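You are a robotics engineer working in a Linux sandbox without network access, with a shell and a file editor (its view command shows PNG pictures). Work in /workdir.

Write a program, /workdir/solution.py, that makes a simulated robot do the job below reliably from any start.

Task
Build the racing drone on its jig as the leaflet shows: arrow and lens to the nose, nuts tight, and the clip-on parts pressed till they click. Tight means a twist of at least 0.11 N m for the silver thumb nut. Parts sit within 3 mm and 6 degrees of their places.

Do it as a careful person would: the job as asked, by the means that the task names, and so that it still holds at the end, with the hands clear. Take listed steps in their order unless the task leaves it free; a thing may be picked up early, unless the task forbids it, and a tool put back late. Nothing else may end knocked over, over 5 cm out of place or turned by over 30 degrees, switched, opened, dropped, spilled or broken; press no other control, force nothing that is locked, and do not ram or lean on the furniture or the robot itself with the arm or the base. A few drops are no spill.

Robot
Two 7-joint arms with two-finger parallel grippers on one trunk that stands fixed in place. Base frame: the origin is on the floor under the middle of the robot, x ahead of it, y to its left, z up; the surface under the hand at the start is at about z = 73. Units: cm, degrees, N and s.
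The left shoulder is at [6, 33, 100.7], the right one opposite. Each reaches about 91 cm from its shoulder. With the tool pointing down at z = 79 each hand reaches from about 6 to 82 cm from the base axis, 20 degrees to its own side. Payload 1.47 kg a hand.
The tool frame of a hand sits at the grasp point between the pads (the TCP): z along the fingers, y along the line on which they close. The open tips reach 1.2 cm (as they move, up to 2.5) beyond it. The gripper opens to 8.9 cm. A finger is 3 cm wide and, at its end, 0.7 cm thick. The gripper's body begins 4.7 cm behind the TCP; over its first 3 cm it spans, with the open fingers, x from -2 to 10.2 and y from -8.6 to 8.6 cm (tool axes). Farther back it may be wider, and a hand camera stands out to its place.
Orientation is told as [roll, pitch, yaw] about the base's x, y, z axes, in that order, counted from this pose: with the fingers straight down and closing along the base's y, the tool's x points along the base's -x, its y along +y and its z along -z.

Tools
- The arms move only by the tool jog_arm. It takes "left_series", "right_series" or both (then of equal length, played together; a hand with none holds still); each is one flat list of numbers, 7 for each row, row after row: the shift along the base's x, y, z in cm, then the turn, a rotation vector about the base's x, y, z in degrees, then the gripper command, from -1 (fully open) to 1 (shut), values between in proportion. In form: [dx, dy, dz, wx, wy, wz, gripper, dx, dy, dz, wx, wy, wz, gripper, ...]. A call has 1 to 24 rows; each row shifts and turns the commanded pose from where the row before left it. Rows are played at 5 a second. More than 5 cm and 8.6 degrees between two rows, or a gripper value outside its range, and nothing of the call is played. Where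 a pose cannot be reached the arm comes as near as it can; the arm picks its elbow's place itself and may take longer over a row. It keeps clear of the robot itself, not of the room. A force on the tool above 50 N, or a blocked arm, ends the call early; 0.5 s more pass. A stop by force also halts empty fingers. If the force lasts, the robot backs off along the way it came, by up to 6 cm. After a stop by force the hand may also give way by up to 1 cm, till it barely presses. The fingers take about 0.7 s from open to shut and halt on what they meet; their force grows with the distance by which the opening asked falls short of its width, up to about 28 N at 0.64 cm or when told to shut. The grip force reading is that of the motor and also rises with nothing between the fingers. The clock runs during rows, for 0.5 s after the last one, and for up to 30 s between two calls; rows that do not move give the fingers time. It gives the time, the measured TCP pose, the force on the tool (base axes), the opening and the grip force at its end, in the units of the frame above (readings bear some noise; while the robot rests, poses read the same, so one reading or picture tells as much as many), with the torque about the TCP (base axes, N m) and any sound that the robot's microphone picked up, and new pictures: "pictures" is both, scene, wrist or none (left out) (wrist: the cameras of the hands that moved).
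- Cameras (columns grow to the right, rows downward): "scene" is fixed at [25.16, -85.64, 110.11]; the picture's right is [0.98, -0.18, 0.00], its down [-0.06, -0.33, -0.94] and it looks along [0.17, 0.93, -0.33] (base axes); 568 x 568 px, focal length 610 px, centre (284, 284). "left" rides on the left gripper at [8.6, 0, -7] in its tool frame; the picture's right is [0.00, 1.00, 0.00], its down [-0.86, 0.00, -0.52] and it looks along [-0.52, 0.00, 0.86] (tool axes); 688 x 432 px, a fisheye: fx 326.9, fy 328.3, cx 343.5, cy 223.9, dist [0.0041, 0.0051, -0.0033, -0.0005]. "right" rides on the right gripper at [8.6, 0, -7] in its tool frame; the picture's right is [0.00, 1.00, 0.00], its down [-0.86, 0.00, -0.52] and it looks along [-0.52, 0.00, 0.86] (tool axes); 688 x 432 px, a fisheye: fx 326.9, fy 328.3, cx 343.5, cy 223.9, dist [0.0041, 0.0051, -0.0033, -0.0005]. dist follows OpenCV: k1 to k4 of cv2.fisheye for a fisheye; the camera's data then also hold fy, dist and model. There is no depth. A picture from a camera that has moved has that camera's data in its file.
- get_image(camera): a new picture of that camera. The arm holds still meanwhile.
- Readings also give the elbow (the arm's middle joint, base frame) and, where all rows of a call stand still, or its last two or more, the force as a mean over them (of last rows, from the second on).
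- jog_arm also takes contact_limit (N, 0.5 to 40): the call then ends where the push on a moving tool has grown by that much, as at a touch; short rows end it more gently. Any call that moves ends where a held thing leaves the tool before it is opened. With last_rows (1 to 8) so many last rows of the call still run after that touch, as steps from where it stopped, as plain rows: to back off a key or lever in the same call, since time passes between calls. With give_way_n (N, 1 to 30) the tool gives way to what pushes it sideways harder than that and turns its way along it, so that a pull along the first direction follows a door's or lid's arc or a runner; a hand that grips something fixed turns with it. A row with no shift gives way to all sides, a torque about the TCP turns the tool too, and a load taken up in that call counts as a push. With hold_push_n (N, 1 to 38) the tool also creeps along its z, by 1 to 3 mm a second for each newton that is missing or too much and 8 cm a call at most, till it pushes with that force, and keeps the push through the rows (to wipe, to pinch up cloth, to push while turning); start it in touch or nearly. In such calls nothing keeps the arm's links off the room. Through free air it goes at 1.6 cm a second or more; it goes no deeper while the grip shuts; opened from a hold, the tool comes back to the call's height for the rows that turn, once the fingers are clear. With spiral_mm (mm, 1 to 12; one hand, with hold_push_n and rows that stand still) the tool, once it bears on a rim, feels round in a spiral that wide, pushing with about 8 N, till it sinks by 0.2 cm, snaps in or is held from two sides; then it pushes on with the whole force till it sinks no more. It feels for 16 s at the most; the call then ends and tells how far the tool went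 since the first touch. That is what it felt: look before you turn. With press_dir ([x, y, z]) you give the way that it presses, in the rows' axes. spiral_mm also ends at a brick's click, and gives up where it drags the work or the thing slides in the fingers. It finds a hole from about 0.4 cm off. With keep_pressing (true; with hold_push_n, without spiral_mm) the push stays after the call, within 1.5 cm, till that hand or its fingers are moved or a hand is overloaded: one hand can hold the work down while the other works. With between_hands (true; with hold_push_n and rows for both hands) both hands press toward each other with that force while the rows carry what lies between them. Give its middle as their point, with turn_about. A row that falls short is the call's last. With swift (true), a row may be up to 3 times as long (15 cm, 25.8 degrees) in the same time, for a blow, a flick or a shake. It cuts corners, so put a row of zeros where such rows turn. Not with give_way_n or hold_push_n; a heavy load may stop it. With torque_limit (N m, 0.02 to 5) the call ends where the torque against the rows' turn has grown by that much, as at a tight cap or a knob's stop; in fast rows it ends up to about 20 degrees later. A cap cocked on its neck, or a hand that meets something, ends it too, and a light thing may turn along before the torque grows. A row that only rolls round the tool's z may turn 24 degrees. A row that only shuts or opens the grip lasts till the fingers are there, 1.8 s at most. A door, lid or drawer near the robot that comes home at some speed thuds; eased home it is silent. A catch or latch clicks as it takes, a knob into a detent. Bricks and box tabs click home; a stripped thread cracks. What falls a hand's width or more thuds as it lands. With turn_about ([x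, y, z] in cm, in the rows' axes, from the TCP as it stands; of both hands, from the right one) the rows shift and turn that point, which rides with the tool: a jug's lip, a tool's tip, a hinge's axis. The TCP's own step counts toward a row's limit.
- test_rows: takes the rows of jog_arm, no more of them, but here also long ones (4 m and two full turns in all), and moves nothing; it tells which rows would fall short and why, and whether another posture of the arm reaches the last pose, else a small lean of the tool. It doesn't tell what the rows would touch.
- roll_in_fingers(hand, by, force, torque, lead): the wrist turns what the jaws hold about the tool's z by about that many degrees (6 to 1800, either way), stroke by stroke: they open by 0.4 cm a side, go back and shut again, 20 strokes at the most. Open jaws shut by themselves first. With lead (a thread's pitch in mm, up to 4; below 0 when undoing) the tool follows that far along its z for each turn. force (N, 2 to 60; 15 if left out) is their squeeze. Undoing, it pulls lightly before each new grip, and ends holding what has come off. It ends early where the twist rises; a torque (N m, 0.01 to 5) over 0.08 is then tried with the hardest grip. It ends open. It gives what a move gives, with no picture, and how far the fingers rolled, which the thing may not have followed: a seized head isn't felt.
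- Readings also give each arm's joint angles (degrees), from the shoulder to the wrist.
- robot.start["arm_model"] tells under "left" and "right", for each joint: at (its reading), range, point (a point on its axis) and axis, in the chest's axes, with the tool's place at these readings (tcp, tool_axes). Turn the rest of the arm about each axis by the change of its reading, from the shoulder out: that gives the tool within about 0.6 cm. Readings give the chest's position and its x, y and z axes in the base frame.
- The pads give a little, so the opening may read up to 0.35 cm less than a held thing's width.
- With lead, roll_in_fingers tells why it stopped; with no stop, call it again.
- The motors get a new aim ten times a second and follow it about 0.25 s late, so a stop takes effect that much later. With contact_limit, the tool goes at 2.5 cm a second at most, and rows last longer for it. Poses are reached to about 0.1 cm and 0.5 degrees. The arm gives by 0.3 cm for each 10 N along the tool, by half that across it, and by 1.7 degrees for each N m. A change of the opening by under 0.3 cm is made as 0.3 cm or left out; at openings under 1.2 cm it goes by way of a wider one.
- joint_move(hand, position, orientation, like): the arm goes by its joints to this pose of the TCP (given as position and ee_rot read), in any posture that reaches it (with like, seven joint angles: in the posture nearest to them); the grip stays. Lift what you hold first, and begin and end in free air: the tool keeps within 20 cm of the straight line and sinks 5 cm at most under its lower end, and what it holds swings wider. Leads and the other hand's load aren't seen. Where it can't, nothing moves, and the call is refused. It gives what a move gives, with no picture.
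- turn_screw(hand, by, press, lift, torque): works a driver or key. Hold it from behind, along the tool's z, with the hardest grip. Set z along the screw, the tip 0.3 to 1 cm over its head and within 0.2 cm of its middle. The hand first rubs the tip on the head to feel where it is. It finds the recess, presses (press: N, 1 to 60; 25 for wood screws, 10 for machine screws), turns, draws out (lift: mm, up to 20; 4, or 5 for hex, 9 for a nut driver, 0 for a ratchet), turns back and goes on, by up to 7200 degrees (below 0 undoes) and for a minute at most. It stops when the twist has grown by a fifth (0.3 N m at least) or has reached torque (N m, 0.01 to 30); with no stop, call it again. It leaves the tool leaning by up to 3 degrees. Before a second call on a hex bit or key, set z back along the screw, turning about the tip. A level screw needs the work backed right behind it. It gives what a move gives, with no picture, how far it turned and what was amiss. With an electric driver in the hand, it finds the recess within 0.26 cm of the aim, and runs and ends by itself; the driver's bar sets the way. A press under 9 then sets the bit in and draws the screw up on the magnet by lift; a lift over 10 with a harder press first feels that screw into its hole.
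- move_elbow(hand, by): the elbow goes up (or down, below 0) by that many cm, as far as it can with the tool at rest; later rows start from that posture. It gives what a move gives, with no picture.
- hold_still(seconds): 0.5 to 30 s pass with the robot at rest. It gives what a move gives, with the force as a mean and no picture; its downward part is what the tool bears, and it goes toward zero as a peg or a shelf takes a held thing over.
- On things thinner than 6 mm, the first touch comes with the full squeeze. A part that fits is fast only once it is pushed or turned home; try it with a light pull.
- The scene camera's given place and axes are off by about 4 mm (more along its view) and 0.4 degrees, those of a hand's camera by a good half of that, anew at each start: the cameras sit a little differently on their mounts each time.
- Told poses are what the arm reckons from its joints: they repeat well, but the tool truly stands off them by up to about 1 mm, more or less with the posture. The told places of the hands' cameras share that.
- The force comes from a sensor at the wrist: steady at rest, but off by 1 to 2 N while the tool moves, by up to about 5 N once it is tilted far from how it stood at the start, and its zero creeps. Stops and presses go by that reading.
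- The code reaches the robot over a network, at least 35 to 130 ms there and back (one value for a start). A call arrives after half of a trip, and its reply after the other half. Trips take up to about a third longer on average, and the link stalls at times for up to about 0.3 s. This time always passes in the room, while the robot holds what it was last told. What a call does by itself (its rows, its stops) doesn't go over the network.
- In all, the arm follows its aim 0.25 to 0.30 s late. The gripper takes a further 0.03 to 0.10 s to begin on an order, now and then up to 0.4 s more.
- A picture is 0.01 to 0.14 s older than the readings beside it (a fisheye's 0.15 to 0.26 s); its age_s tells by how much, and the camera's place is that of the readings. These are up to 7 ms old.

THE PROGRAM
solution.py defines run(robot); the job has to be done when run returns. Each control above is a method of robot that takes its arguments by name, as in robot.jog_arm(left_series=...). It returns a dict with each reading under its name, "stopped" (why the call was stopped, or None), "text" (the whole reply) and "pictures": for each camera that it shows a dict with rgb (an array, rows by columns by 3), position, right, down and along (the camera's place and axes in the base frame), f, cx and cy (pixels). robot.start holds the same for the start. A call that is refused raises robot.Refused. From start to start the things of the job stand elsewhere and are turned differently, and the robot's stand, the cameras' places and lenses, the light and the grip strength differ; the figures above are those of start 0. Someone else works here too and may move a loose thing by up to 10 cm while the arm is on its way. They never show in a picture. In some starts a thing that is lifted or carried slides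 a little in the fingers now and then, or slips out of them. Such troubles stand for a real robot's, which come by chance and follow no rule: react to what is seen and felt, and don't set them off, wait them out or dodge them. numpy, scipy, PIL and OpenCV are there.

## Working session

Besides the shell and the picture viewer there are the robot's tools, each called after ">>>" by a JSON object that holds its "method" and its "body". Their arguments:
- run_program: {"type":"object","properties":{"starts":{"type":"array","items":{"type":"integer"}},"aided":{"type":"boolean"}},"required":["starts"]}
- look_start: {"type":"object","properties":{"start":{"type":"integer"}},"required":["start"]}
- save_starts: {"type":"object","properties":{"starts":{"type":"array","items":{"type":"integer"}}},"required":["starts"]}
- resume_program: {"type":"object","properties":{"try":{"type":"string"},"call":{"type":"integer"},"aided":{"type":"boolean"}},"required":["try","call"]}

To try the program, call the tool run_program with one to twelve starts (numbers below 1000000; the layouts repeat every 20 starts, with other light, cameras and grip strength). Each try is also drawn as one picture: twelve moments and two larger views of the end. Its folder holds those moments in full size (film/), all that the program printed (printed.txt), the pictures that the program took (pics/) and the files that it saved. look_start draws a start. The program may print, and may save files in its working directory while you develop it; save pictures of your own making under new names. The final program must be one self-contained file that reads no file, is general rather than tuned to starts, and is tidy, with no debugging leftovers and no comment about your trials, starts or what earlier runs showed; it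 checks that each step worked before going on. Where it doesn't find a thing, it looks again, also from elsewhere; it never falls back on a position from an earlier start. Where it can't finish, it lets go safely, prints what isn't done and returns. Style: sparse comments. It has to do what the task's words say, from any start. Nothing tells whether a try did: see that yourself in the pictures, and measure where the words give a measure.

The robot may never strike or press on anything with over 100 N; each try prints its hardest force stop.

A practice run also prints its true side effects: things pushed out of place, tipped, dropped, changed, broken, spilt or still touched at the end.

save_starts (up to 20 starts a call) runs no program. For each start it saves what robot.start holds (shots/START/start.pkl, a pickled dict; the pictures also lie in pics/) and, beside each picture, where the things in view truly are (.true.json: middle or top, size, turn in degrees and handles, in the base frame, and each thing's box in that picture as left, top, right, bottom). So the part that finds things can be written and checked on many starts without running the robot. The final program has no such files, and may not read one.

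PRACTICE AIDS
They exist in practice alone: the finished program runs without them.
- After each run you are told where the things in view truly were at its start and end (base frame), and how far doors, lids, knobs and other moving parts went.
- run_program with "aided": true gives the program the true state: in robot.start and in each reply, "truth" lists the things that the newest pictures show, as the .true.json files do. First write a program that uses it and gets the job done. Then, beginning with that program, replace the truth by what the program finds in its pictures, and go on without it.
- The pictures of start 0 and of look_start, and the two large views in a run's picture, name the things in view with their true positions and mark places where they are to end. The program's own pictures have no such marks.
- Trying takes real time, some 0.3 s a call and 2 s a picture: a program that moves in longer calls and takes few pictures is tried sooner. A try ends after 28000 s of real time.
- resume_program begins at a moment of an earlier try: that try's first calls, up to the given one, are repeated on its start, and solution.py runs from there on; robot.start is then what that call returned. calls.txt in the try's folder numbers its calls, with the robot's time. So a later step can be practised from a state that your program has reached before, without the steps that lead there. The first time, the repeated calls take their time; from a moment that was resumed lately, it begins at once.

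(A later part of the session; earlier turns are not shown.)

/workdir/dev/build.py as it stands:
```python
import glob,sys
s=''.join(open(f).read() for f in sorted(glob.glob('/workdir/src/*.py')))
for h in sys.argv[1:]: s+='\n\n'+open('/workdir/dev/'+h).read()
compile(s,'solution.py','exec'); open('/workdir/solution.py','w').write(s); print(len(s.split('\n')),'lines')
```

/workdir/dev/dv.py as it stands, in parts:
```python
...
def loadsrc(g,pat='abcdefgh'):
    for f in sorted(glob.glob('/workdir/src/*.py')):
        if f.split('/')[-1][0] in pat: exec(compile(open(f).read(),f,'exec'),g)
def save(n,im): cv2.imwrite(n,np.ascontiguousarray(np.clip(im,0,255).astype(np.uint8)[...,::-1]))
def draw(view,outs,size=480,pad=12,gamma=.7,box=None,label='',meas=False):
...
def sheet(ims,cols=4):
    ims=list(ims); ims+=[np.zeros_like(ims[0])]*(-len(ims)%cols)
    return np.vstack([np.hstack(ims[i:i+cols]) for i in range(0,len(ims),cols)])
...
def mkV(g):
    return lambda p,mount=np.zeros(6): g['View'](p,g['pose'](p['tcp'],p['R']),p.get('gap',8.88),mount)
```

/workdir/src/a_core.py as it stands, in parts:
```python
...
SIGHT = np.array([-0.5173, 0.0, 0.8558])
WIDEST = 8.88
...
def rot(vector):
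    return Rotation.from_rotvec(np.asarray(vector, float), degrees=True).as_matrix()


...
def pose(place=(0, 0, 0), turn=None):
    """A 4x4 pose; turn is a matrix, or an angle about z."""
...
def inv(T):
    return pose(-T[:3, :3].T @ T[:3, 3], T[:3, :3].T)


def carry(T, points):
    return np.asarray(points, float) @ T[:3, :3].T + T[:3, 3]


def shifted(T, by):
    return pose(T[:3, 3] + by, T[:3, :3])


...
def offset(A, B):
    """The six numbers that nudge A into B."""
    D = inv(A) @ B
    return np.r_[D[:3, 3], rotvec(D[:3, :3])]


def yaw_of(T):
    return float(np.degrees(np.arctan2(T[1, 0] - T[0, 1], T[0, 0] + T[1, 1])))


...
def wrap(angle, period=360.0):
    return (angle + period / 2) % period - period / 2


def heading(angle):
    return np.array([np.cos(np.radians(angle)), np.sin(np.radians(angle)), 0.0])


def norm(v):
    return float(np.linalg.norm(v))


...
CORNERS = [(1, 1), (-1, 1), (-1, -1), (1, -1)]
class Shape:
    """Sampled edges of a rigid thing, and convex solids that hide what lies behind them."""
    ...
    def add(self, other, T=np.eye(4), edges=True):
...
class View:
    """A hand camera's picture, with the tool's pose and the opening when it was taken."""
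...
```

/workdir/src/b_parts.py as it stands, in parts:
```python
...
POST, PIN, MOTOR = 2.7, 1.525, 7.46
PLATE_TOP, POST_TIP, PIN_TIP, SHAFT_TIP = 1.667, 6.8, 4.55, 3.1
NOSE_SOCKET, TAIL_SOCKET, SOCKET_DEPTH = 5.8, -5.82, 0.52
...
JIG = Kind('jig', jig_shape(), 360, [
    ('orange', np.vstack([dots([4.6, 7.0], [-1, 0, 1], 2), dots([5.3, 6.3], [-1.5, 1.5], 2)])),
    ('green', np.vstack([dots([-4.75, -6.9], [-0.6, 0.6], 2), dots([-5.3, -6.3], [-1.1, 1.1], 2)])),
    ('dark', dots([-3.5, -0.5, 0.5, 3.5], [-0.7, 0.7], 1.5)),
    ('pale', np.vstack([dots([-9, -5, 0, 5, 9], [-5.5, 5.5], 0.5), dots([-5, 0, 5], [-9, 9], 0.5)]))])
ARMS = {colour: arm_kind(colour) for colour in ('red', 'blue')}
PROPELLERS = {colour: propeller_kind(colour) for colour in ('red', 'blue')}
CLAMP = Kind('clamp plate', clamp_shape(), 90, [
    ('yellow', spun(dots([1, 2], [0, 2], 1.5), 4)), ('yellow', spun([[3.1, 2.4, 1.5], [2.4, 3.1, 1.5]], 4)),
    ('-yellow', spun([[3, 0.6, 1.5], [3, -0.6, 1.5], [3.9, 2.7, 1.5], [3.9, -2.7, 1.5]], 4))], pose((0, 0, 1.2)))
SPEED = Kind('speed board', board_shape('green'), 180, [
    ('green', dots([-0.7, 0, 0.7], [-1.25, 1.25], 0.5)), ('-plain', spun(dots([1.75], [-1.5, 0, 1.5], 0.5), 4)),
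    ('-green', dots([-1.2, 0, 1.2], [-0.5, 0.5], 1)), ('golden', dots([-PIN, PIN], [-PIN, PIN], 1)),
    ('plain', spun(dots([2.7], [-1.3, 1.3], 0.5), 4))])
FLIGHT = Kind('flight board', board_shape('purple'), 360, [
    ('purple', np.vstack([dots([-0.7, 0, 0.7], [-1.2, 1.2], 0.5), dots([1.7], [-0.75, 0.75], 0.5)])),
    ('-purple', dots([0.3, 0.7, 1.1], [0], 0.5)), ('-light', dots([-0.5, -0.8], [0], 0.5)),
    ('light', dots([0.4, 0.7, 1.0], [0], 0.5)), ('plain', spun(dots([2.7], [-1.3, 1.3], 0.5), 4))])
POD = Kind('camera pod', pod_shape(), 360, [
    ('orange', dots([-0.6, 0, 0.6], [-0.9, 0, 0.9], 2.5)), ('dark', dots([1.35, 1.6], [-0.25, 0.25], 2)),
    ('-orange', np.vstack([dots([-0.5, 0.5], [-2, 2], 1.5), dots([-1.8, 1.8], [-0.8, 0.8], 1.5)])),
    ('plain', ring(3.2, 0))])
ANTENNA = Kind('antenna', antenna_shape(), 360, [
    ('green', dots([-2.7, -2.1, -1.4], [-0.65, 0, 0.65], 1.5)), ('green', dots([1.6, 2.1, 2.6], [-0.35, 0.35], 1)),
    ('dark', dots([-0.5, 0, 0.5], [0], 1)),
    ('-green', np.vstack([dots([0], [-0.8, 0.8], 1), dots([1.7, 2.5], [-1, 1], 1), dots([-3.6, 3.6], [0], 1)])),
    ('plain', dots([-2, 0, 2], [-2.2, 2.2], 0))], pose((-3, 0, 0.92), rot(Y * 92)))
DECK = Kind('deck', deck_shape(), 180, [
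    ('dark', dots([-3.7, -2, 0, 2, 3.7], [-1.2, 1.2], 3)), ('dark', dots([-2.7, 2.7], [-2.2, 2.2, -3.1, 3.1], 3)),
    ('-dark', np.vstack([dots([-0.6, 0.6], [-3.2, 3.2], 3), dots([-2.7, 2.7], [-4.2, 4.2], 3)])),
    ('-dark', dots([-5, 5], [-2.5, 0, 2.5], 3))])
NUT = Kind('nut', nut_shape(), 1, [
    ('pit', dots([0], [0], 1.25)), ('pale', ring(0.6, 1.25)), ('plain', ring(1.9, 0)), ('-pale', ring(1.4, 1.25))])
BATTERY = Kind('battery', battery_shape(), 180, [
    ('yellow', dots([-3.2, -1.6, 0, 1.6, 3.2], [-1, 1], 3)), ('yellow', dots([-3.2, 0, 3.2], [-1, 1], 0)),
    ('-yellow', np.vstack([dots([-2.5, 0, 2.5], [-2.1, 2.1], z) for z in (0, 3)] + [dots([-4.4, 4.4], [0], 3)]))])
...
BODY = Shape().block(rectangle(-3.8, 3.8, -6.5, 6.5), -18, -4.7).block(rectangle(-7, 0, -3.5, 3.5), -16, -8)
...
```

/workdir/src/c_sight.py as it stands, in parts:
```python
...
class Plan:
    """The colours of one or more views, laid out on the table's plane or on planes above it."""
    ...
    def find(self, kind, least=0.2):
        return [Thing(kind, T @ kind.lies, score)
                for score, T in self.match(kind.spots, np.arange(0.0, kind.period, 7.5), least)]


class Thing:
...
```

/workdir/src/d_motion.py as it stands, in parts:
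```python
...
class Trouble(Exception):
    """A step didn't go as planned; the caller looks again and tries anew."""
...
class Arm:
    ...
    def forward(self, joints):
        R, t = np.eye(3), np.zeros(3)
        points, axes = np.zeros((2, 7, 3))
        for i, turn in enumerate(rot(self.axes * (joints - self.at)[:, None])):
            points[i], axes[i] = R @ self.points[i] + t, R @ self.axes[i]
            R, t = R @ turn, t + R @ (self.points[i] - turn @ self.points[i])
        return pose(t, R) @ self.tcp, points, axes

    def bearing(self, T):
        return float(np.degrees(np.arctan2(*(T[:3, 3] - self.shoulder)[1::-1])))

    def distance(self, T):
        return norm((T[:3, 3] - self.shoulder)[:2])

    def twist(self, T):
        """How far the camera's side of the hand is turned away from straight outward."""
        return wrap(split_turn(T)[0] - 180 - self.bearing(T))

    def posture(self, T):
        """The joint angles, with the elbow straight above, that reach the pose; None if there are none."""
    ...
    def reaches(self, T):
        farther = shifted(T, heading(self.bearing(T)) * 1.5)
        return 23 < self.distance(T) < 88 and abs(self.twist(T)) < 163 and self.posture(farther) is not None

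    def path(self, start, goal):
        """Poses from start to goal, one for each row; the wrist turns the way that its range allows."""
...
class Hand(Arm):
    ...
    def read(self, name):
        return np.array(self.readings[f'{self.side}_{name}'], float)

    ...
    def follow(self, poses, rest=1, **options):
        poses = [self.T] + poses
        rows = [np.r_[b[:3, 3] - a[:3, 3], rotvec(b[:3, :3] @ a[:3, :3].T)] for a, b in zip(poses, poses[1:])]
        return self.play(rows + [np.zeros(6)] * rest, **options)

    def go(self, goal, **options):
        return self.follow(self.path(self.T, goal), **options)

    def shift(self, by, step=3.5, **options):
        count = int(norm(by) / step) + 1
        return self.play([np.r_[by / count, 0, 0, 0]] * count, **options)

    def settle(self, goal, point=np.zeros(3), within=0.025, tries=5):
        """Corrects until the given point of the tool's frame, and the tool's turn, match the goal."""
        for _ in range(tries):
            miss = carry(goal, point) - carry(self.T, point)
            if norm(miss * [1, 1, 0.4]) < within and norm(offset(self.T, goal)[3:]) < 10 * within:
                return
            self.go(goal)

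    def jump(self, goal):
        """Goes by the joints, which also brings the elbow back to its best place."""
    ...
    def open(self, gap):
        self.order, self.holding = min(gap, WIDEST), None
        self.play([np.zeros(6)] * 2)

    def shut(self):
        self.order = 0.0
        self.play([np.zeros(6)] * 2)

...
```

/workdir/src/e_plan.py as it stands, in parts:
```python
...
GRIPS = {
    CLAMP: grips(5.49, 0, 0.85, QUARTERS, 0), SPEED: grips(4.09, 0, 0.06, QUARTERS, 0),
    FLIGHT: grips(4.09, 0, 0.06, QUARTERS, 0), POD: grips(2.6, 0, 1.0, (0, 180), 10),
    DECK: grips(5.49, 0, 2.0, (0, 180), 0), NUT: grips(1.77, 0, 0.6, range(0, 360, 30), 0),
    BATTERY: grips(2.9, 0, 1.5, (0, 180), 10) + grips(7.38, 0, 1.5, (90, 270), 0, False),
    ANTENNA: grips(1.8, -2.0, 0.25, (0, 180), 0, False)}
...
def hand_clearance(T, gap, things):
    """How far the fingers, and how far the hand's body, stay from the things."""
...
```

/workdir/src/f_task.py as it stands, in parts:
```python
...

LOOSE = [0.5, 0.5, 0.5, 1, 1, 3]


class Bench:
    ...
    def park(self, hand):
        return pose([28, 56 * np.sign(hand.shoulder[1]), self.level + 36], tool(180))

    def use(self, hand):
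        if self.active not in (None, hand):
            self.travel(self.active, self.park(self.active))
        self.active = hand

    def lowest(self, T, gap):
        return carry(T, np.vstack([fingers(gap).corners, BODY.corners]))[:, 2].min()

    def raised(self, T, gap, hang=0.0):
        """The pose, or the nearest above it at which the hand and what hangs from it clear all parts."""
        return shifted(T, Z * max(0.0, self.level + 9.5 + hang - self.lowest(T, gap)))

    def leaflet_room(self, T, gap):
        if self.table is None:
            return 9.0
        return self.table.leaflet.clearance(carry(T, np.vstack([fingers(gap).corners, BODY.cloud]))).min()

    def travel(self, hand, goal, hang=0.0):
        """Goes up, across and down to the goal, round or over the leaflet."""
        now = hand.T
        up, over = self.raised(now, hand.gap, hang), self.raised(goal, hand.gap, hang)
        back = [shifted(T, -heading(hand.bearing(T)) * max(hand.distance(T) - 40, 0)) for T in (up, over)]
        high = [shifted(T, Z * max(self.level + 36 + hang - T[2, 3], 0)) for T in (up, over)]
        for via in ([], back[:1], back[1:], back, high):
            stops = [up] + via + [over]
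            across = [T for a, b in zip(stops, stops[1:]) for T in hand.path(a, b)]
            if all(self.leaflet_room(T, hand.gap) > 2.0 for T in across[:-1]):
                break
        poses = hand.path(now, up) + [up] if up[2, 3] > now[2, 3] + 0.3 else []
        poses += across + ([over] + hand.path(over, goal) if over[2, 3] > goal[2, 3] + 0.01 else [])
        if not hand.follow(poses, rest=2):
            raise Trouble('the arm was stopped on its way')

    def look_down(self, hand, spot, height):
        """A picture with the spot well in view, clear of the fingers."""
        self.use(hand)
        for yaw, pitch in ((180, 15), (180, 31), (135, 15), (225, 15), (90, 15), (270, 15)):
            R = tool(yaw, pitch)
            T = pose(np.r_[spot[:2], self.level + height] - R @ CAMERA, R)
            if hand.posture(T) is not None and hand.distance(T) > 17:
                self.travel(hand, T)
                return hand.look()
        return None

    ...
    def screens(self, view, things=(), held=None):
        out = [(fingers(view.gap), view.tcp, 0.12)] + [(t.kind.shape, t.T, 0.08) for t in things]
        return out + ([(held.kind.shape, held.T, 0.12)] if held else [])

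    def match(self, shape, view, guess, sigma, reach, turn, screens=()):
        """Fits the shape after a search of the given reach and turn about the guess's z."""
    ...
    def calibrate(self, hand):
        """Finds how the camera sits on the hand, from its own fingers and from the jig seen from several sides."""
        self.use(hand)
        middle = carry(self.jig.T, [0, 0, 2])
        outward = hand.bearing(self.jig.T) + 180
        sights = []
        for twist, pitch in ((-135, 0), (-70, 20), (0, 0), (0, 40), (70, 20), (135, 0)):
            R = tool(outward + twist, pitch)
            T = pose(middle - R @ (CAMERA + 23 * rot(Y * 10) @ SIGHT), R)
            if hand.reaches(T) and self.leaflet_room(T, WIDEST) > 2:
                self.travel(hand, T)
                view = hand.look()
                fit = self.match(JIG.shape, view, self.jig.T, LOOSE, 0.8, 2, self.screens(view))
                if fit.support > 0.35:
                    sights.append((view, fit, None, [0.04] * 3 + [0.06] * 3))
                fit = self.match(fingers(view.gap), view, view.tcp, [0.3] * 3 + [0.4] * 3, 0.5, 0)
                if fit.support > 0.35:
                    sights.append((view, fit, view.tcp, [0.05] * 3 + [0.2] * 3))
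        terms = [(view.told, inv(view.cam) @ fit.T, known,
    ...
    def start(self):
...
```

```bash
cd /workdir; cat >> src/e_plan.py <<'E'


class Step:
    """One part's place on the jig, and the height at which it meets the post, pin or socket."""

    def __init__(self, kind, place, yaw, entry, press=0.0):
        self.kind, self.entry, self.press = kind, entry, press
        period = 30 if kind is NUT or kind in PROPELLERS.values() else kind.period
        period = 90 if kind is ANTENNA else period
        self.goals = [pose(place, yaw + float(angle)) for angle in range(0, 360, period)]


def leaflet_steps():
    corners = [(a, b, 45 + 90 * k, 'red' if k % 2 else 'blue') for k, (a, b) in enumerate(CORNERS)]
    stack = PLATE_TOP + 0.8
    deck_top, rim = stack + 3.05, PLATE_TOP + SOCKET_DEPTH
    steps = [Step(ARMS[colour], (a * POST, b * POST, PLATE_TOP), yaw, POST_TIP) for a, b, yaw, colour in corners]
    steps += [Step(CLAMP, (0, 0, PLATE_TOP + 0.5), 0, POST_TIP), Step(SPEED, (0, 0, stack), 0, PIN_TIP),
              Step(FLIGHT, (0, 0, stack + 0.8), 0, PIN_TIP), Step(ANTENNA, (TAIL_SOCKET, 0, PLATE_TOP), 0, rim, 30),
              Step(POD, (NOSE_SOCKET, 0, PLATE_TOP), 0, rim, 30), Step(DECK, (0, 0, stack), 0, POST_TIP)]
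    steps += [Step(NUT, (a * POST, b * POST, deck_top), 0, POST_TIP) for a, b in CORNERS]
    steps += [Step(BATTERY, (0, 0, deck_top), 0, deck_top + 0.45, 30)]
    return steps + [Step(PROPELLERS[colour], np.array([a * POST, b * POST, PLATE_TOP + 2.1]) + MOTOR * heading(yaw), 0,
                         PLATE_TOP + SHAFT_TIP, 30) for a, b, yaw, colour in corners]
E
python - <<'E'
p='/workdir/src/f_task.py'; s=open(p).read()
s=s.replace('''    def raised(self, T, gap, hang=0.0):
        """The pose, or the nearest above it at which the hand and what hangs from it clear all parts."""
        return shifted(T, Z * max(0.0, self.level + 9.5 + hang - self.lowest(T, gap)))
''','''    def raised(self, T, gap, height=9.5):
        """The pose, or the nearest above it at which all of the hand is this high over the table."""
        return shifted(T, Z * max(0.0, self.level + height - self.lowest(T, gap)))
''')
a=s.index('    def travel('); b=s.index('    def look_down(')
s=s[:a]+'''    def travel(self, hand, goal, height=9.5):
        """Goes up, across and down to the goal, round or over the leaflet."""
        now = hand.T
        up, over = self.raised(now, hand.gap, height), self.raised(goal, hand.gap, height)
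        back = [shifted(T, -heading(hand.bearing(T)) * max(hand.distance(T) - 40, 0)) for T in (up, over)]
        high = [self.raised(T, hand.gap, height + 24) for T in (up, over)]
        for via in ([], back[:1], back[1:], back, high):
            stops = [up] + via + [over]
            across = [T for a, b in zip(stops, stops[1:]) for T in hand.path(a, b)]
            if all(self.leaflet_room(T, hand.gap) > 2.0 for T in across[:-1]):
                break
        poses = hand.path(now, up) + [up] if up[2, 3] > now[2, 3] + 0.3 else []
        poses += across + ([over] + hand.path(over, goal) if over[2, 3] > goal[2, 3] + 0.01 else [])
        if not hand.follow(poses, rest=2):
            raise Trouble('the arm was stopped on its way')

    def swing(self, hand, goal):
        """Takes the empty hand to a pose high over the table, by its joints where that way is clear."""
        self.use(hand)
        if self.lowest(hand.T, hand.gap) < self.level + HIGH - 0.7:
            hand.go(self.raised(hand.T, hand.gap, HIGH))
        first, last = hand.read('joint angles'), hand.posture(goal)
        way = [] if last is None else [hand.forward(q)[0] for q in np.linspace(first, last, 14)]
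        if way and all(self.leaflet_room(T, hand.gap) > 3 and self.lowest(T, hand.gap) > self.level + 11 for T in way):
            if hand.jump(goal):
                return
        self.travel(hand, goal, HIGH)

'''+s[b:]
s=s.replace('''            self.travel(self.active, self.park(self.active))
''','''            self.swing(self.active, self.park(self.active))
''')
s=s.replace('''        self.use(hand)
        for yaw, pitch in ((180''','''        for yaw, pitch in ((180''').replace('''                self.travel(hand, T)
                return hand.look()''','''                self.swing(hand, T)
                return hand.look()''').replace('''                self.travel(hand, T)
                view = hand.look()''','''                self.swing(hand, T)
                view = hand.look()''').replace("23 * rot(Y * 10) @ SIGHT), R)\n","23 * rot(Y * 10) @ SIGHT), R)\n            T = self.raised(T, WIDEST, HIGH)\n").replace('''        self.use(hand)
        middle =''','''        middle =''')
s=s.replace("LOOSE = [0.5, 0.5, 0.5, 1, 1, 3]\n","LOOSE = [0.5, 0.5, 0.5, 1, 1, 3]\nHIGH = 14.0\n")
s+='''
    # ------------------------------------------------------------ choosing a grip

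    def effort(self, hand, T):
        return max(abs(hand.distance(T) - 46) - 12, 0) / 6 + max(abs(hand.twist(T)) - 100, 0) / 25

    def room(self, hand, T, gap, things):
        """The fingers' clearance at this pose; below 0 if the hand can't get there."""
        if not (hand.reaches(T) and hand.reaches(self.raised(T, gap))) or self.leaflet_room(T, gap) < 1.0:
            return -1.0
        if carry(T, BODY.corners)[:, 2].min() < self.level + 1.0:
            return -1.0
        tips, body = hand_clearance(T, gap, things)
        return tips if body > 0.5 else -1.0

    def others(self, thing):
        return [t for t in self.loose + self.fixed + self.built + [self.jig] if t is not thing]

    def choose(self, thing, step):
        """The easiest (hand, grip, goal) that takes the thing straight to its place, or None."""
        lying = thing.T @ inv(thing.kind.lies)
        options = []
        for hand in self.hands:
            for grip in (g for g in GRIPS[thing.kind] if g.builds):
                pick = lying @ grip.T
                for goal in step.goals:
                    put = self.jig.T @ goal @ inv(thing.kind.lies) @ grip.T
                    cost = self.effort(hand, pick) + self.effort(hand, put) + abs(grip.pitch) / 3
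                    options.append((cost + abs(hand.twist(pick) - hand.twist(put)) / 300, hand, grip, goal, pick, put))
        best, rooms = (99, None), {}
        for cost, hand, grip, goal, pick, put in sorted(options, key=lambda o: o[0]):
            if cost >= best[0]:
                break
            if (hand, grip) not in rooms:
                rooms[hand, grip] = self.room(hand, pick, grip.width + 1.0, self.others(thing))
            cost += 4 * max(0.8 - rooms[hand, grip], 0)
            if rooms[hand, grip] > 0.1 and cost < best[0] and self.room(
                    hand, put, grip.width + 0.4, self.built + [self.jig]) > -0.3:
                best = cost, (hand, grip, goal)
        return best[1]

    # ------------------------------------------------------------ taking a part

    def spot(self, view, thing, reach=4.0):
        """Updates a loose thing's pose from a close view; tells whether it is still there."""
        kind = thing.kind
        plan = Plan([view], self.level, thing.place, kind.radius + reach + 1, 0.12)
        found = [t for t in plan.find(kind, 0.25) if norm(t.place - thing.place) < reach]
        if not found:
            return False
        best = max(found, key=lambda t: t.score - 0.1 * norm(t.place - thing.place))
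        was, now = (yaw_of(t.T @ inv(kind.lies)) for t in (thing, best))
        lying = pose(best.place, was + wrap(now - was, kind.period))
        shape = Shape().add(kind.shape, kind.lies)
        fit = self.match(shape, view, lying, [0.5, 0.5, 0.03, 0.1, 0.1, 6], 0.5, 0 if kind is NUT else 8,
                         self.screens(view))
        self.note('spot', thing, fit, best.score)
        thing.T = pose(fit.T[:3, 3], yaw_of(fit.T)) @ kind.lies
        return fit.support > 0.3

    def note(self, *args):
        pass

    def pick(self, hand, thing, grip):
        """Takes the thing; returns its pose in the tool's frame."""
        hand.order = WIDEST
        T = thing.T @ inv(thing.kind.lies) @ grip.T
        self.swing(hand, self.raised(T, WIDEST, HIGH))
        if hand.gap < WIDEST - 0.3:
            hand.open(WIDEST)
        if not self.spot(hand.look(), thing):
            raise Trouble(f'the {thing.kind.name} is no longer where it was')
        T = thing.T @ inv(thing.kind.lies) @ grip.T
        hand.order = gap = min(grip.width + 1.0, WIDEST)
        above = self.raised(T, gap, 4.2)
        if not hand.follow(hand.path(hand.T, above)):
            raise Trouble('the hand met something')
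        floor = shifted(T, Z * (self.level - self.lowest(T, gap)))
        hand.go(shifted(floor, -Z * 0.4), contact_limit=3, rest=0)
        rise = hand.T[2, 3] - floor[2, 3]
        self.note('touch', hand, rise, offset(floor, hand.T))
        if rise > 0.3:
            raise Trouble('the fingers met something')
        hand.go(shifted(T, Z * rise))
        before = hand.T
        hand.shut()
        if abs(hand.gap - grip.width) > 0.25:
            raise Trouble(f'the grip on the {thing.kind.name} is amiss')
        hand.holding = grip.width
        held = inv(shifted(before, -Z * rise)) @ thing.T
        self.note('grip', hand, held, inv(grip.T) @ thing.kind.lies)
        return held
'''
open(p,'w').write(s)
E
cat > dev/h_base.py <<'E'
import pickle, time
np.set_printoptions(precision=2,suppress=True,linewidth=190)
PICS=[]; TAG=['']
def look(self):
    p=self.robot.get_image(camera=self.side)['pictures'][self.side]
    p=dict(p,tcp=self.T[:3,3],R=self.T[:3,:3],gap=self.gap,hand=self.side,tag=TAG[0],mount=self.mount.copy(),q=self.read('joint angles'),call=CALLS[0]); PICS.append(p); CALLS[0]+=1
    v=View(p,self.T,self.gap,self.mount); v.index=len(PICS)-1
    return v
Hand.look=look
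CALLS=[0]; _call=Hand.call
def call(self,name,**k):
    CALLS[0]+=1
    try: r=_call(self,name,**k)
    finally:
        r=self.readings; self.reply=dict(r)
        extra={k:v for k,v in r.items() if 'sound' in k or 'heard' in k}
        LOG.write('%d %s %s %s -> %s %s F%s M%s gap %.2f %s\n'%(CALLS[0],self.side,name,{a:b for a,b in k.items() if 'series' not in a and a not in('like','orientation')},self.T[:3,3],self.read('ee_rot'),self.force,self.read('moment'),self.gap,r.get('stopped') or ''))
        t=[l for l in r['text'].split('\n') if not l.startswith(('left_','right_','chest','clock'))]
        if any(t): LOG.write('    '+' | '.join(t)[:600]+'\n')
        LOG.flush()
    return r
Hand.call=call
LOG=open('log.txt','w')
FITS=[]
def note(self,what,*a):
    if what=='spot': print(' spot',a[0].kind.name,'score %.2f sup %.2f'%(a[2],a[1].support),a[1].T[:3,3],'%.1f'%yaw_of(a[1].T),'pic',len(PICS)-1)
    elif what=='touch': print(' touch %.2f'%a[1],a[2])
    elif what=='grip': print(' grip gap %.2f'%a[0].gap,offset(a[2],a[1]))
    else: print(' ',what,*a)
Bench.note=note
E
cat > dev/h_e1.py <<'E'
def hold_fit(b,hand,view,kind,held,sig):
    f=b.match(kind.shape,view,view.tcp@held,sig,.3,1.5,b.screens(view)); H=inv(view.tcp)@f.T
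    print(' held sup %.2f n %d'%(f.support,f.count),offset(held,H),'sd',np.sqrt(np.diag(f.cov)),'pic',view.index); return H
def jig_fit(b,hand,view,kind,held):
    f=b.match(JIG.shape,view,hand.jig,[.12,.12,.08,.12,.12,.2],.2,0,b.screens(view,b.built,Thing(kind,view.tcp@held)))
    print(' jig sup %.2f n %d'%(f.support,f.count),offset(hand.jig,f.T),'sd',np.sqrt(np.diag(f.cov))); return f.T
def run(robot):
    b=Bench(robot)
    try:
        b.start(); print('calls',CALLS)
        for step in leaflet_steps()[:2]:
            thing=[t for t in b.loose if t.kind is step.kind][0]
            hand,grip,goal=b.choose(thing,step); print(step.kind.name,hand.side,grip.pitch)
            held=b.pick(hand,thing,grip)
            hand.go(b.raised(hand.T,hand.gap),rest=2)
            held=hold_fit(b,hand,hand.look(),step.kind,held,[.15,.15,.03,.3,.3,2])
            ent=lambda J,dz,d=(0,0):J@shifted(goal,Z*(step.entry+dz-goal[2,3]))@pose((*d,0))@inv(held)
            b.travel(hand,ent(hand.jig,2))
            v=hand.look(); held=hold_fit(b,hand,v,step.kind,held,[.05,.05,.03,.3,.3,.5]); J=jig_fit(b,hand,v,step.kind,held)
            print('calls',CALLS)
            for d in [(0,0),(.06,0),(-.06,0),(0,.06),(0,-.06),(.12,0),(-.12,0),(0,.12),(0,-.12),(.2,0),(-.2,0),(0,.2),(0,-.2),(0,0)]:
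                c=CALLS[0]; T=ent(J,.35,d); hand.go(T); hand.settle(T,held[:3,3]); c=CALLS[0]-c
                rel=lambda:offset(J@shifted(goal,Z*(step.entry-goal[2,3])),hand.T@held)
                r0=rel(); f0=hand.force
                ok=hand.shift(-Z*1.1,step=.3,contact_limit=4)
                print(d,c,r0,'->',rel(),ok,'F',(hand.force-f0)@(J@goal)[:3,:3])
                if d!=(0,0) or c==0 or len(b.built)>5: pass
                hand.shift(Z*(.5-rel()[2]))
            hand.shift(-Z*1.2,step=.3,contact_limit=6)
            ok=hand.shift(-Z*(step.entry-goal[2,3]+rel()[2]+.2),step=1,contact_limit=6); print('down',rel(),ok,hand.force,'want',goal[2,3]-step.entry)
            hand.open(grip.width+.6); hand.go(b.raised(hand.T,hand.gap,HIGH),rest=2)
            b.loose.remove(thing); thing.T=J@goal; b.built.append(thing); hand.look()
    finally: pickle.dump(PICS,open('pics.pkl','wb'))
E
python dev/build.py h_base.py h_e1.py
```

```text
1371 lines
```

>>> {"method": "run_program", "body": {"starts": [0]}}

```text
start 0: the program ran to its end; ended at 357 s after 285 calls; force stops 0; side effects: none; picture: runs/009_start0/film.png
truly, at the start (base frame, cm): red motor arm middle [34.0, 32.0, 74.5], turned -77.0 degrees; blue motor arm middle [38.4, -20.7, 74.5], turned 179.0 degrees; red motor arm middle [75.0, 40.7, 74.5], turned -65.0 degrees; blue motor arm middle [40.9, 0.9, 74.5], turned -178.0 degrees; gold clamp plate middle [57.9, 29.1, 74.3], turned -107.0 degrees; green speed board middle [66.2, 39.9, 73.4], turned 169.0 degrees; purple flight board middle [47.5, 30.3, 73.4], turned -33.0 degrees; drone top deck middle [44.7, -13.0, 74.7], turned -179.0 degrees; orange camera pod middle [32.7, 14.6, 74.3], turned 37.0 degrees; green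 antenna mount middle [32.0, 20.6, 73.9], turned -174.0 degrees; silver thumb nut middle [33.7, 9.7, 73.6], turned -15.0 degrees; silver thumb nut middle [51.8, -0.3, 73.6], turned 22.0 degrees; silver thumb nut middle [52.5, -12.0, 73.6], turned 124.0 degrees; silver thumb nut middle [64.9, -5.7, 73.6], turned 76.0 degrees; yellow clip-in battery middle [63.0, 14.2, 74.6], turned -165.0 degrees; red quick-release propeller middle [44.3, 45.9, 73.8], turned -14.0 degrees
truly, at the end (base frame, cm): red motor arm middle [53.5, 8.0, 76.2], turned -45.0 degrees; blue motor arm middle [43.5, 8.0, 76.2], turned -134.0 degrees; red motor arm middle [75.0, 40.7, 74.5], turned -65.0 degrees; blue motor arm middle [40.9, 0.9, 74.5], turned -178.0 degrees; gold clamp plate middle [57.9, 29.1, 74.3], turned -107.0 degrees; green speed board middle [66.2, 39.9, 73.4], turned 169.0 degrees; purple flight board middle [47.5, 30.3, 73.4], turned -33.0 degrees; drone top deck middle [44.7, -13.0, 74.7], turned -179.0 degrees; orange camera pod middle [32.7, 14.6, 74.3], turned 37.0 degrees; green antenna mount middle [32.0, 20.6, 73.9], turned -174.0 degrees; silver thumb nut middle [33.7, 9.7, 73.6], turned -15.0 degrees; silver thumb nut middle [51.8, -0.3, 73.6], turned 22.0 degrees; silver thumb nut middle [52.5, -12.0, 73.6], turned 124.0 degrees; silver thumb nut middle [64.9, -5.7, 73.6], turned 76.0 degrees; yellow clip-in battery middle [63.0, 14.2, 74.6], turned -165.0 degrees; red quick-release propeller middle [44.3, 45.9, 73.8], turned -14.0 degrees
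.2) 6 [ 0.05 -0.17  0.42  0.18  0.02 -0.08] -> [ 0.08 -0.16 -0.77  0.18  0.02 -0.08] True F [-0.21  1.06  0.4 ]
(0, 0) 6 [ 0.02 -0.03  0.36  0.09 -0.29  0.32] -> [-0.   -0.01 -0.77  0.09 -0.29  0.32] True F [-0.28  0.14  0.2 ]
down [-0.03 -0.01 -5.11  0.09 -0.19  0.32] True [0.8 0.7 2.8] want -5.133
red arm left 0
 spot red arm score 1.02 sup 0.86 [33.22 35.22 72.99] -76.8 pic 25
 touch -0.04 [-0.04  0.02  0.04 -0.2  -0.3   0.29]
 grip gap 1.47 [ 0.02  0.1   0.01  0.1  -0.4  -0.21]
 held sup 0.91 n 185 [ 0.04 -0.08 -0.    0.01  0.1   0.57] sd [0.02 0.   0.02 0.3  0.19 0.12] pic 26
 held sup 0.83 n 187 [ 0.01  0.01 -0.   -0.01  0.05 -0.07] sd [0.02 0.01 0.02 0.3  0.17 0.12] pic 27
 jig sup 0.80 n 525 [-0.03 -0.03 -0.    0.11 -0.06  0.05] sd [0.01 0.01 0.02 0.08 0.09 0.06]
calls [178]
(0, 0) 6 [ 0.06 -0.03  0.39  0.02 -0.01 -0.12] -> [ 0.   -0.09 -0.76 -0.08 -0.01 -0.12] True F [0.07 0.07 0.2 ]
(0.06, 0) 6 [ 0.06  0.02  0.34 -0.08  0.09 -0.12] -> [ 0.07 -0.05 -0.73 -0.08  0.09 -0.12] True F [ 0.21  0.5  -0.3 ]
(-0.06, 0) 6 [-0.06 -0.12  0.31 -0.08  0.19 -0.12] -> [-0.06 -0.04 -0.77 -0.08  0.19 -0.12] True F [0.   0.14 0.3 ]
(0, 0.06) 6 [-0.01  0.11  0.34 -0.39 -0.21 -0.42] -> [ 0.02  0.1  -0.82 -0.39 -0.21 -0.32] True F [-0.42 -0.14  0.2 ]
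(0, -0.06) 5 [-0.01 -0.06  0.36  0.02  0.08  0.18] -> [-0.01 -0.05 -0.82  0.02  0.08  0.08] True F [0.07 0.07 0.  ]
(0.12, 0) 2 [0.13 0.02 0.37 0.02 0.08 0.18] -> [ 0.11  0.04 -0.75  0.02  0.18  0.18] True F [0.07 0.07 0.1 ]
(-0.12, 0) 6 [-0.15  0.07  0.38  0.02  0.18  0.18] -> [-0.08  0.02 -0.8   0.02  0.18  0.18] True F [ 0.49 -0.35  0.1 ]
(0, 0.12) 6 [-0.03  0.11  0.35 -0.08 -0.32  0.18] -> [-0.05  0.13 -0.75 -0.19 -0.31 -0.22] True F [-0.21 -1.2   0.1 ]
(0, -0.12) 6 [ 0.01 -0.12  0.44 -0.19 -0.21 -0.32] -> [ 0.03 -0.11 -0.76 -0.19 -0.21 -0.32] True F [-0.07  0.49  0.5 ]
(0.2, 0) 6 [ 0.28 -0.    0.41  0.12 -0.12 -0.02] -> [ 0.22  0.02 -0.77  0.12 -0.02 -0.02] True F [-1.63 -0.64  0.4 ]
(-0.2, 0) 6 [-0.22  0.09  0.37  0.12 -0.02 -0.02] -> [-0.26  0.03  0.01  0.12 -0.02 -0.02] False F [0.07 0.21 0.7 ]
(0, 0.2) 1 [-0.01  0.2   0.32  0.12 -0.02 -0.02] -> [ 0.06  0.23 -0.04  0.12 -0.02 -0.02] False F [-0.07 -0.07  0.3 ]
(0, -0.2) 6 [ 0.07 -0.23  0.31  0.12  0.08 -0.02] -> [ 0.01 -0.16 -0.76  0.12  0.08 -0.12] True F [-0.07  0.92 -0.2 ]
(0, 0) 6 [-0.05 -0.06  0.34  0.41 -0.32 -0.03] -> [-0.03  0.04 -0.74  0.41 -0.32 -0.03] True F [-0.07  0.21  0.2 ]
down [ 0.03  0.   -5.1   0.21 -0.22 -0.02] True [-0.6  0.6  3.4] want -5.133
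```

```bash
cd /workdir; head -26 runs/009_start0/printed.txt | cut -c1-170; sed -n '/^5[0-9] /,/^72 /p' runs/009_start0/log.txt | cut -c1-260 | head -40
```

```text
calls [48]
blue arm right 0
 spot blue arm score 1.01 sup 0.80 [ 41.41 -20.75  73.  ] 178.6 pic 21
 touch -0.03 [ 0.09 -0.04  0.03  0.    0.   -0.16]
 grip gap 1.44 [-0.04 -0.01  0.03  0.1   0.   -0.16]
 held sup 0.87 n 175 [ 0.05  0.08  0.02 -0.   -0.18 -0.62] sd [0.02 0.01 0.03 0.3  0.19 0.15] pic 22
 held sup 0.77 n 194 [ 0.01 -0.11  0.02  0.03 -0.16 -0.11] sd [0.02 0.01 0.02 0.3  0.18 0.14] pic 23
 jig sup 0.72 n 571 [ 0.02  0.03  0.03  0.07 -0.01 -0.01] sd [0.01 0.01 0.02 0.08 0.09 0.05]
calls [59]
(0, 0) 6 [ 0.04  0.02  0.36  0.09 -0.49  0.12] -> [ 0.02 -0.   -0.79  0.09 -0.49  0.02] True F [-0.07  0.21  0.2 ]
(0.06, 0) 6 [ 0.13  0.01  0.39 -0.22  0.11  0.12] -> [ 0.1   0.02 -0.78 -0.22  0.21  0.12] True F [ 0.14  0.28 -0.2 ]
(-0.06, 0) 5 [-0.07 -0.02  0.34  0.09 -0.19  0.12] -> [-0.03  0.02 -0.82  0.09 -0.19  0.12] True F [-0.14  0.    0.4 ]
(0, 0.06) 6 [ 0.05  0.    0.35  0.09 -0.09  0.12] -> [ 0.05  0.03 -0.8   0.09 -0.09  0.12] True F [-0.21 -0.21  0.4 ]
(0, -0.06) 6 [-0.06 -0.05  0.38  0.09 -0.09  0.02] -> [-0.02 -0.06 -0.83 -0.12  0.11  0.02] True F [-0.21 -0.35  0.2 ]
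(0.12, 0) 6 [ 0.07 -0.02  0.35  0.28  0.12  0.02] -> [ 0.11  0.02 -0.79  0.28  0.02  0.02] True F [0.14 0.14 0.2 ]
(-0.12, 0) 6 [-0.13  0.04  0.39  0.18  0.22  0.02] -> [-0.23  0.02 -0.03  0.28  0.52  0.02] False F [0.14 0.14 0.8 ]
(0, 0.12) 2 [ 0.01  0.12  0.31  0.09 -0.19  0.02] -> [-0.02  0.12 -0.83  0.09 -0.29  0.02] True F [-0.07 -0.21  0.2 ]
(0, -0.12) 6 [-0.11 -0.14  0.34 -0.22  0.21  0.02] -> [-0.05 -0.11 -0.78  0.19 -0.08 -0.08] True F [-0.28  0.14  0.1 ]
(0.2, 0) 2 [ 0.19 -0.01  0.4   0.19 -0.08 -0.08] -> [ 0.21  0.03 -0.77  0.19 -0.18 -0.08] True F [-0.57  0.28  0.3 ]
(-0.2, 0) 6 [-0.18  0.08  0.3  -0.21 -0.29 -0.08] -> [-0.29  0.05 -0.07 -0.21 -0.19 -0.08] False F [-0.35  0.21  1.3 ]
(0, 0.2) 6 [ 0.04  0.17  0.39  0.18  0.02 -0.08] -> [-0.02  0.15 -0.79  0.09 -0.09  0.02] True F [ 0.35 -1.34  0.5 ]
(0, -0.2) 6 [ 0.05 -0.17  0.42  0.18  0.02 -0.08] -> [ 0.08 -0.16 -0.77  0.18  0.02 -0.08] True F [-0.21  1.06  0.4 ]
(0, 0) 6 [ 0.02 -0.03  0.36  0.09 -0.29  0.32] -> [-0.   -0.01 -0.77  0.09 -0.29  0.32] True F [-0.28  0.14  0.2 ]
down [-0.03 -0.01 -5.11  0.09 -0.19  0.32] True [0.8 0.7 2.8] want -5.133
red arm left 0
 spot red arm score 1.02 sup 0.86 [33.22 35.22 72.99] -76.8 pic 25
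50 right joint_move {'hand': 'right', 'position': [38.05, -20.57, 88.2338479694204]} -> [ 38.02 -20.5   88.21] [   0.2    0.  -179.8] F[0.4 0.  0.3] M[0.02 0.05 0.  ] gap 8.88 
52 right jog_arm {} -> [ 37.87 -20.74  79.8 ] [ -0.1   0.1 178.3] F[0.2 0.1 0.6] M[0.01 0.03 0.01] gap 2.49 
    right joints allow a turn about the tool's z of: [150.0, -200.0]
53 right jog_arm {'contact_limit': 3} -> [ 38.   -20.63  75.49] [  0.    0.  178.8] F[0.3 0.1 0.9] M[0.   0.06 0.  ] gap 2.49 stopped in row 2 (right hand): the force on the tool changed by as much as was asked; the commanded pose now lies on the row's line, a
    right joints allow a turn about the tool's z of: [150.0, -200.0] | stopped in row 2 (right hand): the force on the tool changed by as much as was asked; the commanded pose now lies on the row's line, as far along as the tool got
54 right jog_arm {} -> [ 37.87 -20.69  75.5 ] [ -0.1   0.  178.8] F[-0.1  0.   0.3] M[0.01 0.01 0.  ] gap 2.49 
    right joints allow a turn about the tool's z of: [150.0, -200.0]
55 right jog_arm {} -> [ 37.89 -20.69  75.51] [ -0.1   0.  178.8] F[0.3 0.1 0.3] M[0. 0. 0.] gap 1.44 
    right joints allow a turn about the tool's z of: [150.0, -200.0]
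56 right jog_arm {} -> [ 37.86 -20.62  84.98] [ -0.1   0.  178.8] F[ 0.2  0.  -0.1] M[ 0.02  0.01 -0.01] gap 1.44 
    right joints allow a turn about the tool's z of: [160.0, -240.0]
58 right jog_arm {} -> [43.1   7.72 84.33] [  -0.3    0.1 -134.5] F[0.1 0.  0. ] M[0.02 0.01 0.02] gap 1.44 
    right joints allow a turn about the tool's z of: [180.0, -210.0]
60 right jog_arm {} -> [43.16  7.7  82.69] [   0.1    0.4 -134.1] F[ 0.2  0.  -0.1] M[0.02 0.01 0.02] gap 1.44 
    right joints allow a turn about the tool's z of: [210.0, -210.0]
61 right jog_arm {} -> [43.15  7.71 82.68] [  -0.3    0.1 -134. ] F[-0.1  0.1 -0.1] M[ 0.02 -0.04  0.01] gap 1.44 
    right joints allow a turn about the tool's z of: [210.0, -210.0]
62 right jog_arm {} -> [43.25  7.67 82.66] [   0.1    0.5 -134. ] F[ 0.2  0.  -0.1] M[0.02 0.03 0.01] gap 1.44 
    right joints allow a turn about the tool's z of: [210.0, -210.0]
63 right jog_arm {} -> [43.12  7.7  82.65] [  -0.3    0.2 -134. ] F[ 0.1 -0.2 -0.3] M[0.04 0.01 0.02] gap 1.44 
    right joints allow a turn about the tool's z of: [210.0, -210.0]
64 right jog_arm {} -> [43.22  7.68 82.62] [   0.1    0.5 -134.6] F[ 0.3 -0.1 -0.2] M[0.04 0.03 0.02] gap 1.44 
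    right joints allow a turn about the tool's z of: [210.0, -210.0]
65 right jog_arm {} -> [43.18  7.65 82.7 ] [   0.    -0.2 -134. ] F[ 0.   0.1 -0.2] M[ 0.03 -0.02  0.01] gap 1.44 
    right joints allow a turn about the tool's z of: [210.0, -210.0]
66 right jog_arm {'contact_limit': 4} -> [43.17  7.68 81.55] [   0.    -0.2 -134.1] F[0.2 0.  0. ] M[0.03 0.02 0.01] gap 1.44 
    right joints allow a turn about the tool's z of: [210.0, -210.0]
67 right jog_arm {} -> [43.14  7.64 82.82] [   0.    -0.2 -134. ] F[ 0.1  0.  -0.1] M[0.03 0.   0.  ] gap 1.44 
    right joints allow a turn about the tool's z of: [210.0, -210.0]
68 right jog_arm {} -> [43.17  7.7  82.68] [  -0.3    0.4 -134. ] F[ 0.1  0.  -0.2] M[ 0.01 -0.01  0.  ] gap 1.44 
    right joints allow a turn about the tool's z of: [210.0, -210.0]
69 right jog_arm {} -> [43.12  7.57 82.69] [  -0.3    0.4 -134. ] F[ 0.1  0.2 -0.3] M[0. 0. 0.] gap 1.44 
    right joints allow a turn about the tool's z of: [210.0, -210.0]
70 right jog_arm {} -> [43.13  7.59 82.68] [   0.4    0.3 -134. ] F[0.  0.2 0. ] M[-0.01 -0.01  0.  ] gap 1.44 
    right joints allow a turn about the tool's z of: [210.0, -210.0]
71 right jog_arm {} -> [43.13  7.69 82.64] [   0.     0.  -134.5] F[ 0.2 -0.1  0. ] M[0.02 0.02 0.  ] gap 1.44 
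    right joints allow a turn about the tool's z of: [210.0, -210.0]
72 right jog_arm {} -> [43.13  7.67 82.63] [  -0.3    0.5 -134. ] F[ 0.2  0.  -0.2] M[0.03 0.01 0.  ] gap 1.44 
```

```bash
cd /workdir/dev; cat > s2.py <<'E'
from dv import *; loadsrc(globals(),'abc'); V=mkV(globals())
ps=pickle.load(open('/workdir/runs/009_start0/pics.pkl','rb'))
ims=[draw(V(ps[i]),[],400,0,.6,[[343-110,140],[343+110,360]],str(i)) for i in (22,23,26,27)]
a=sheet(ims,4); b=np.hstack([cv2.resize(np.asarray(ps[i]['rgb']),(800,502)) for i in (27,28)])
save('/workdir/view/a.png',np.vstack([a,b]))
E
python s2.py
```

```text
(no output)
```

View /workdir/view/a.png

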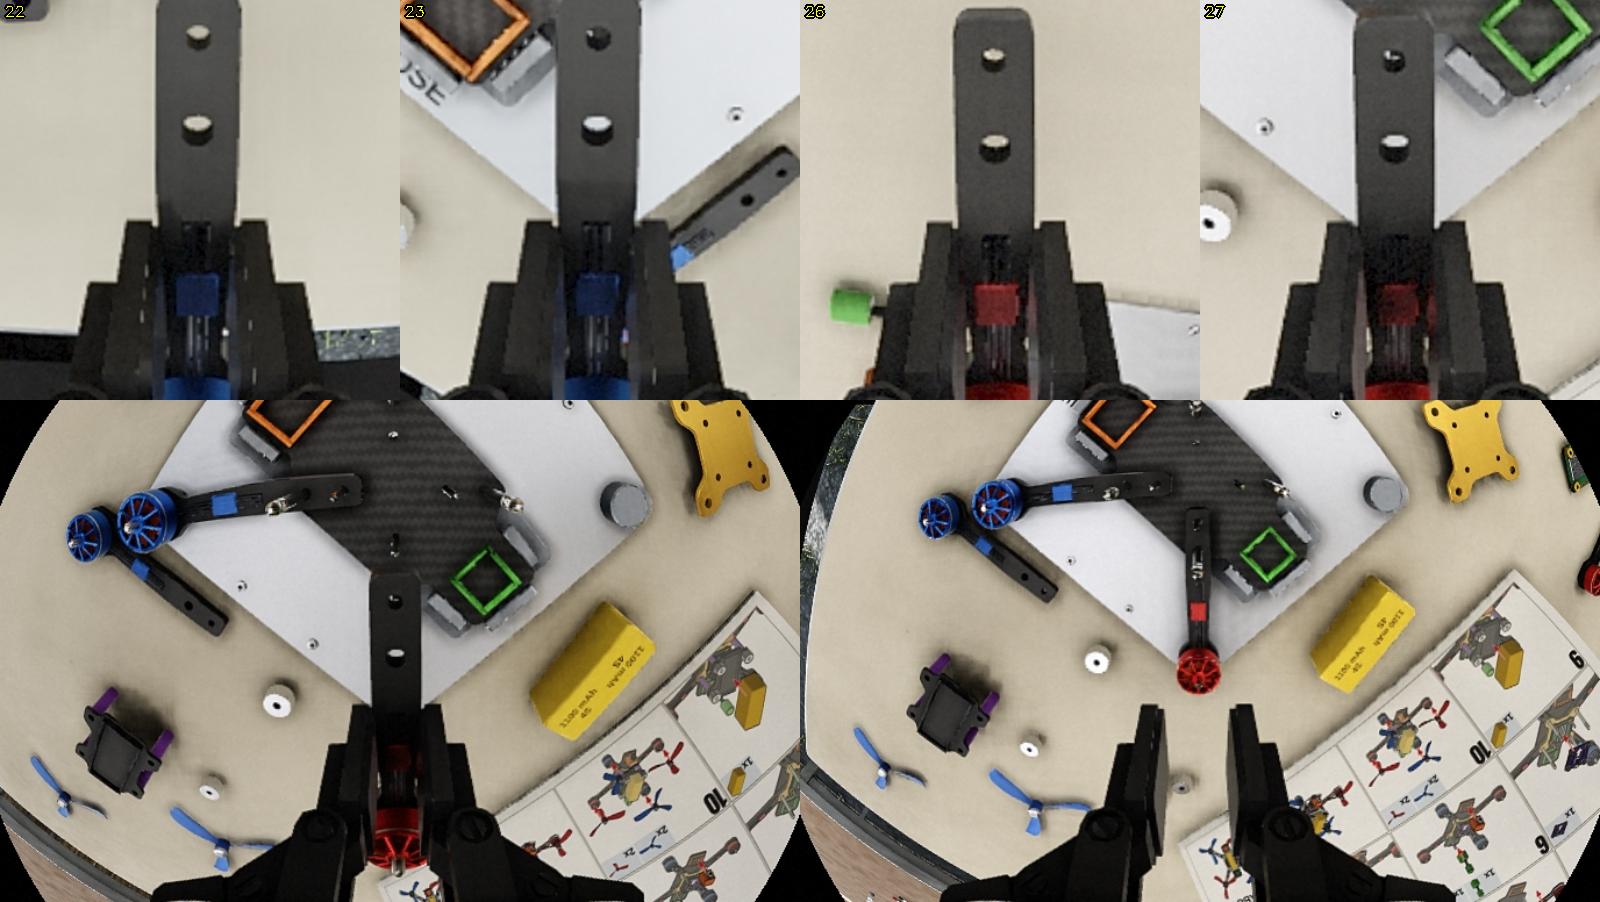

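```bash
cd /workdir/dev; python - <<'E'
from dv import *; loadsrc(globals(),'abc'); V=mkV(globals())
for p in pickle.load(open('/workdir/runs/009_start0/pics.pkl','rb')):
    v=V(p); M=inv(v.tcp)@v.told; print(p['hand'][0],np.round(M[:3,3],2),np.round(M[:3,2],3),end=' | ')
print(p['position'],p['along'],p['age_s'])
E
sed -n 45,75p ../runs/009_start0/calls.txt | tr '\n' ';'
```

```text
l [ 8.57 -0.1  -7.  ] [-0.518  0.001  0.855] | l [ 8.54 -0.05 -7.01] [-0.518  0.     0.855] | l [ 8.56 -0.09 -7.  ] [-0.518  0.001  0.855] | l [ 8.53 -0.08 -7.04] [-0.518  0.001  0.856] | l [ 8.55 -0.09 -6.99] [-0.518  0.     0.855] | l [ 8.54 -0.11 -6.97] [-0.518  0.     0.855] | l [ 8.59 -0.1  -7.01] [-0.518  0.     0.856] | r [ 8.45  0.08 -7.11] [-0.517 -0.001  0.856] | r [ 8.51  0.03 -7.07] [-0.52   0.002  0.854] | r [ 8.58  0.11 -7.06] [-0.516  0.001  0.856] | r [ 8.52  0.05 -7.1 ] [-0.517  0.003  0.856] | r [ 8.46 -0.05 -7.09] [-0.518 -0.     0.855] | r [ 8.55 -0.06 -7.11] [-0.518  0.001  0.855] | r [ 8.66 -0.13 -7.1 ] [-0.517  0.001  0.856] | r [ 8.69  0.   -7.06] [-0.516 -0.001  0.857] | l [ 8.54  0.1  -7.  ] [-0.517 -0.001  0.856] | l [ 8.48 -0.02 -7.04] [-0.517  0.003  0.856] | l [ 8.49 -0.08 -7.03] [-0.517  0.001  0.856] | l [ 8.5  -0.08 -7.04] [-0.518  0.001  0.856] | l [ 8.59 -0.07 -6.99] [-0.517  0.     0.856] | l [ 8.63  0.   -7.  ] [-0.518 -0.     0.855] | r [ 8.5   0.08 -7.09] [-0.517 -0.     0.856] | r [ 8.46  0.04 -7.08] [-0.517  0.001  0.856] | r [ 8.48 -0.07 -7.1 ] [-0.518  0.001  0.855] | r [ 8.51 -0.05 -7.08] [-0.519 -0.001  0.855] | l [ 8.68  0.   -6.98] [-0.518 -0.     0.855] | l [ 8.66  0.03 -6.99] [-0.518 -0.     0.856] | l [ 8.65  0.05 -6.99] [-0.517 -0.001  0.856] | l [ 8.58  0.08 -7.  ] [-0.516 -0.002  0.856] | [47.42 14.13 96.29] [ 0.362 -0.368 -0.856] 0.201
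45 74.5 s joint_move;46 74.7 s get_image;47 77.1 s joint_move;48 77.2 s get_image;49 81.9 s joint_move;50 84.0 s joint_move;51 84.2 s get_image;52 85.8 s jog_arm;53 88.6 s jog_arm;54 89.7 s jog_arm;55 91.0 s jog_arm;56 92.8 s jog_arm;57 93.0 s get_image;58 96.3 s jog_arm;59 96.4 s get_image;60 97.6 s jog_arm;61 98.6 s jog_arm;62 99.7 s jog_arm;63 100.8 s jog_arm;64 101.8 s jog_arm;65 102.9 s jog_arm;66 104.3 s jog_arm;67 105.2 s jog_arm;68 106.3 s jog_arm;69 107.4 s jog_arm;70 108.4 s jog_arm;71 109.5 s jog_arm;72 110.5 s jog_arm;73 111.6 s jog_arm;74 113.1 s jog_arm;75 113.9 s jog_arm;
```

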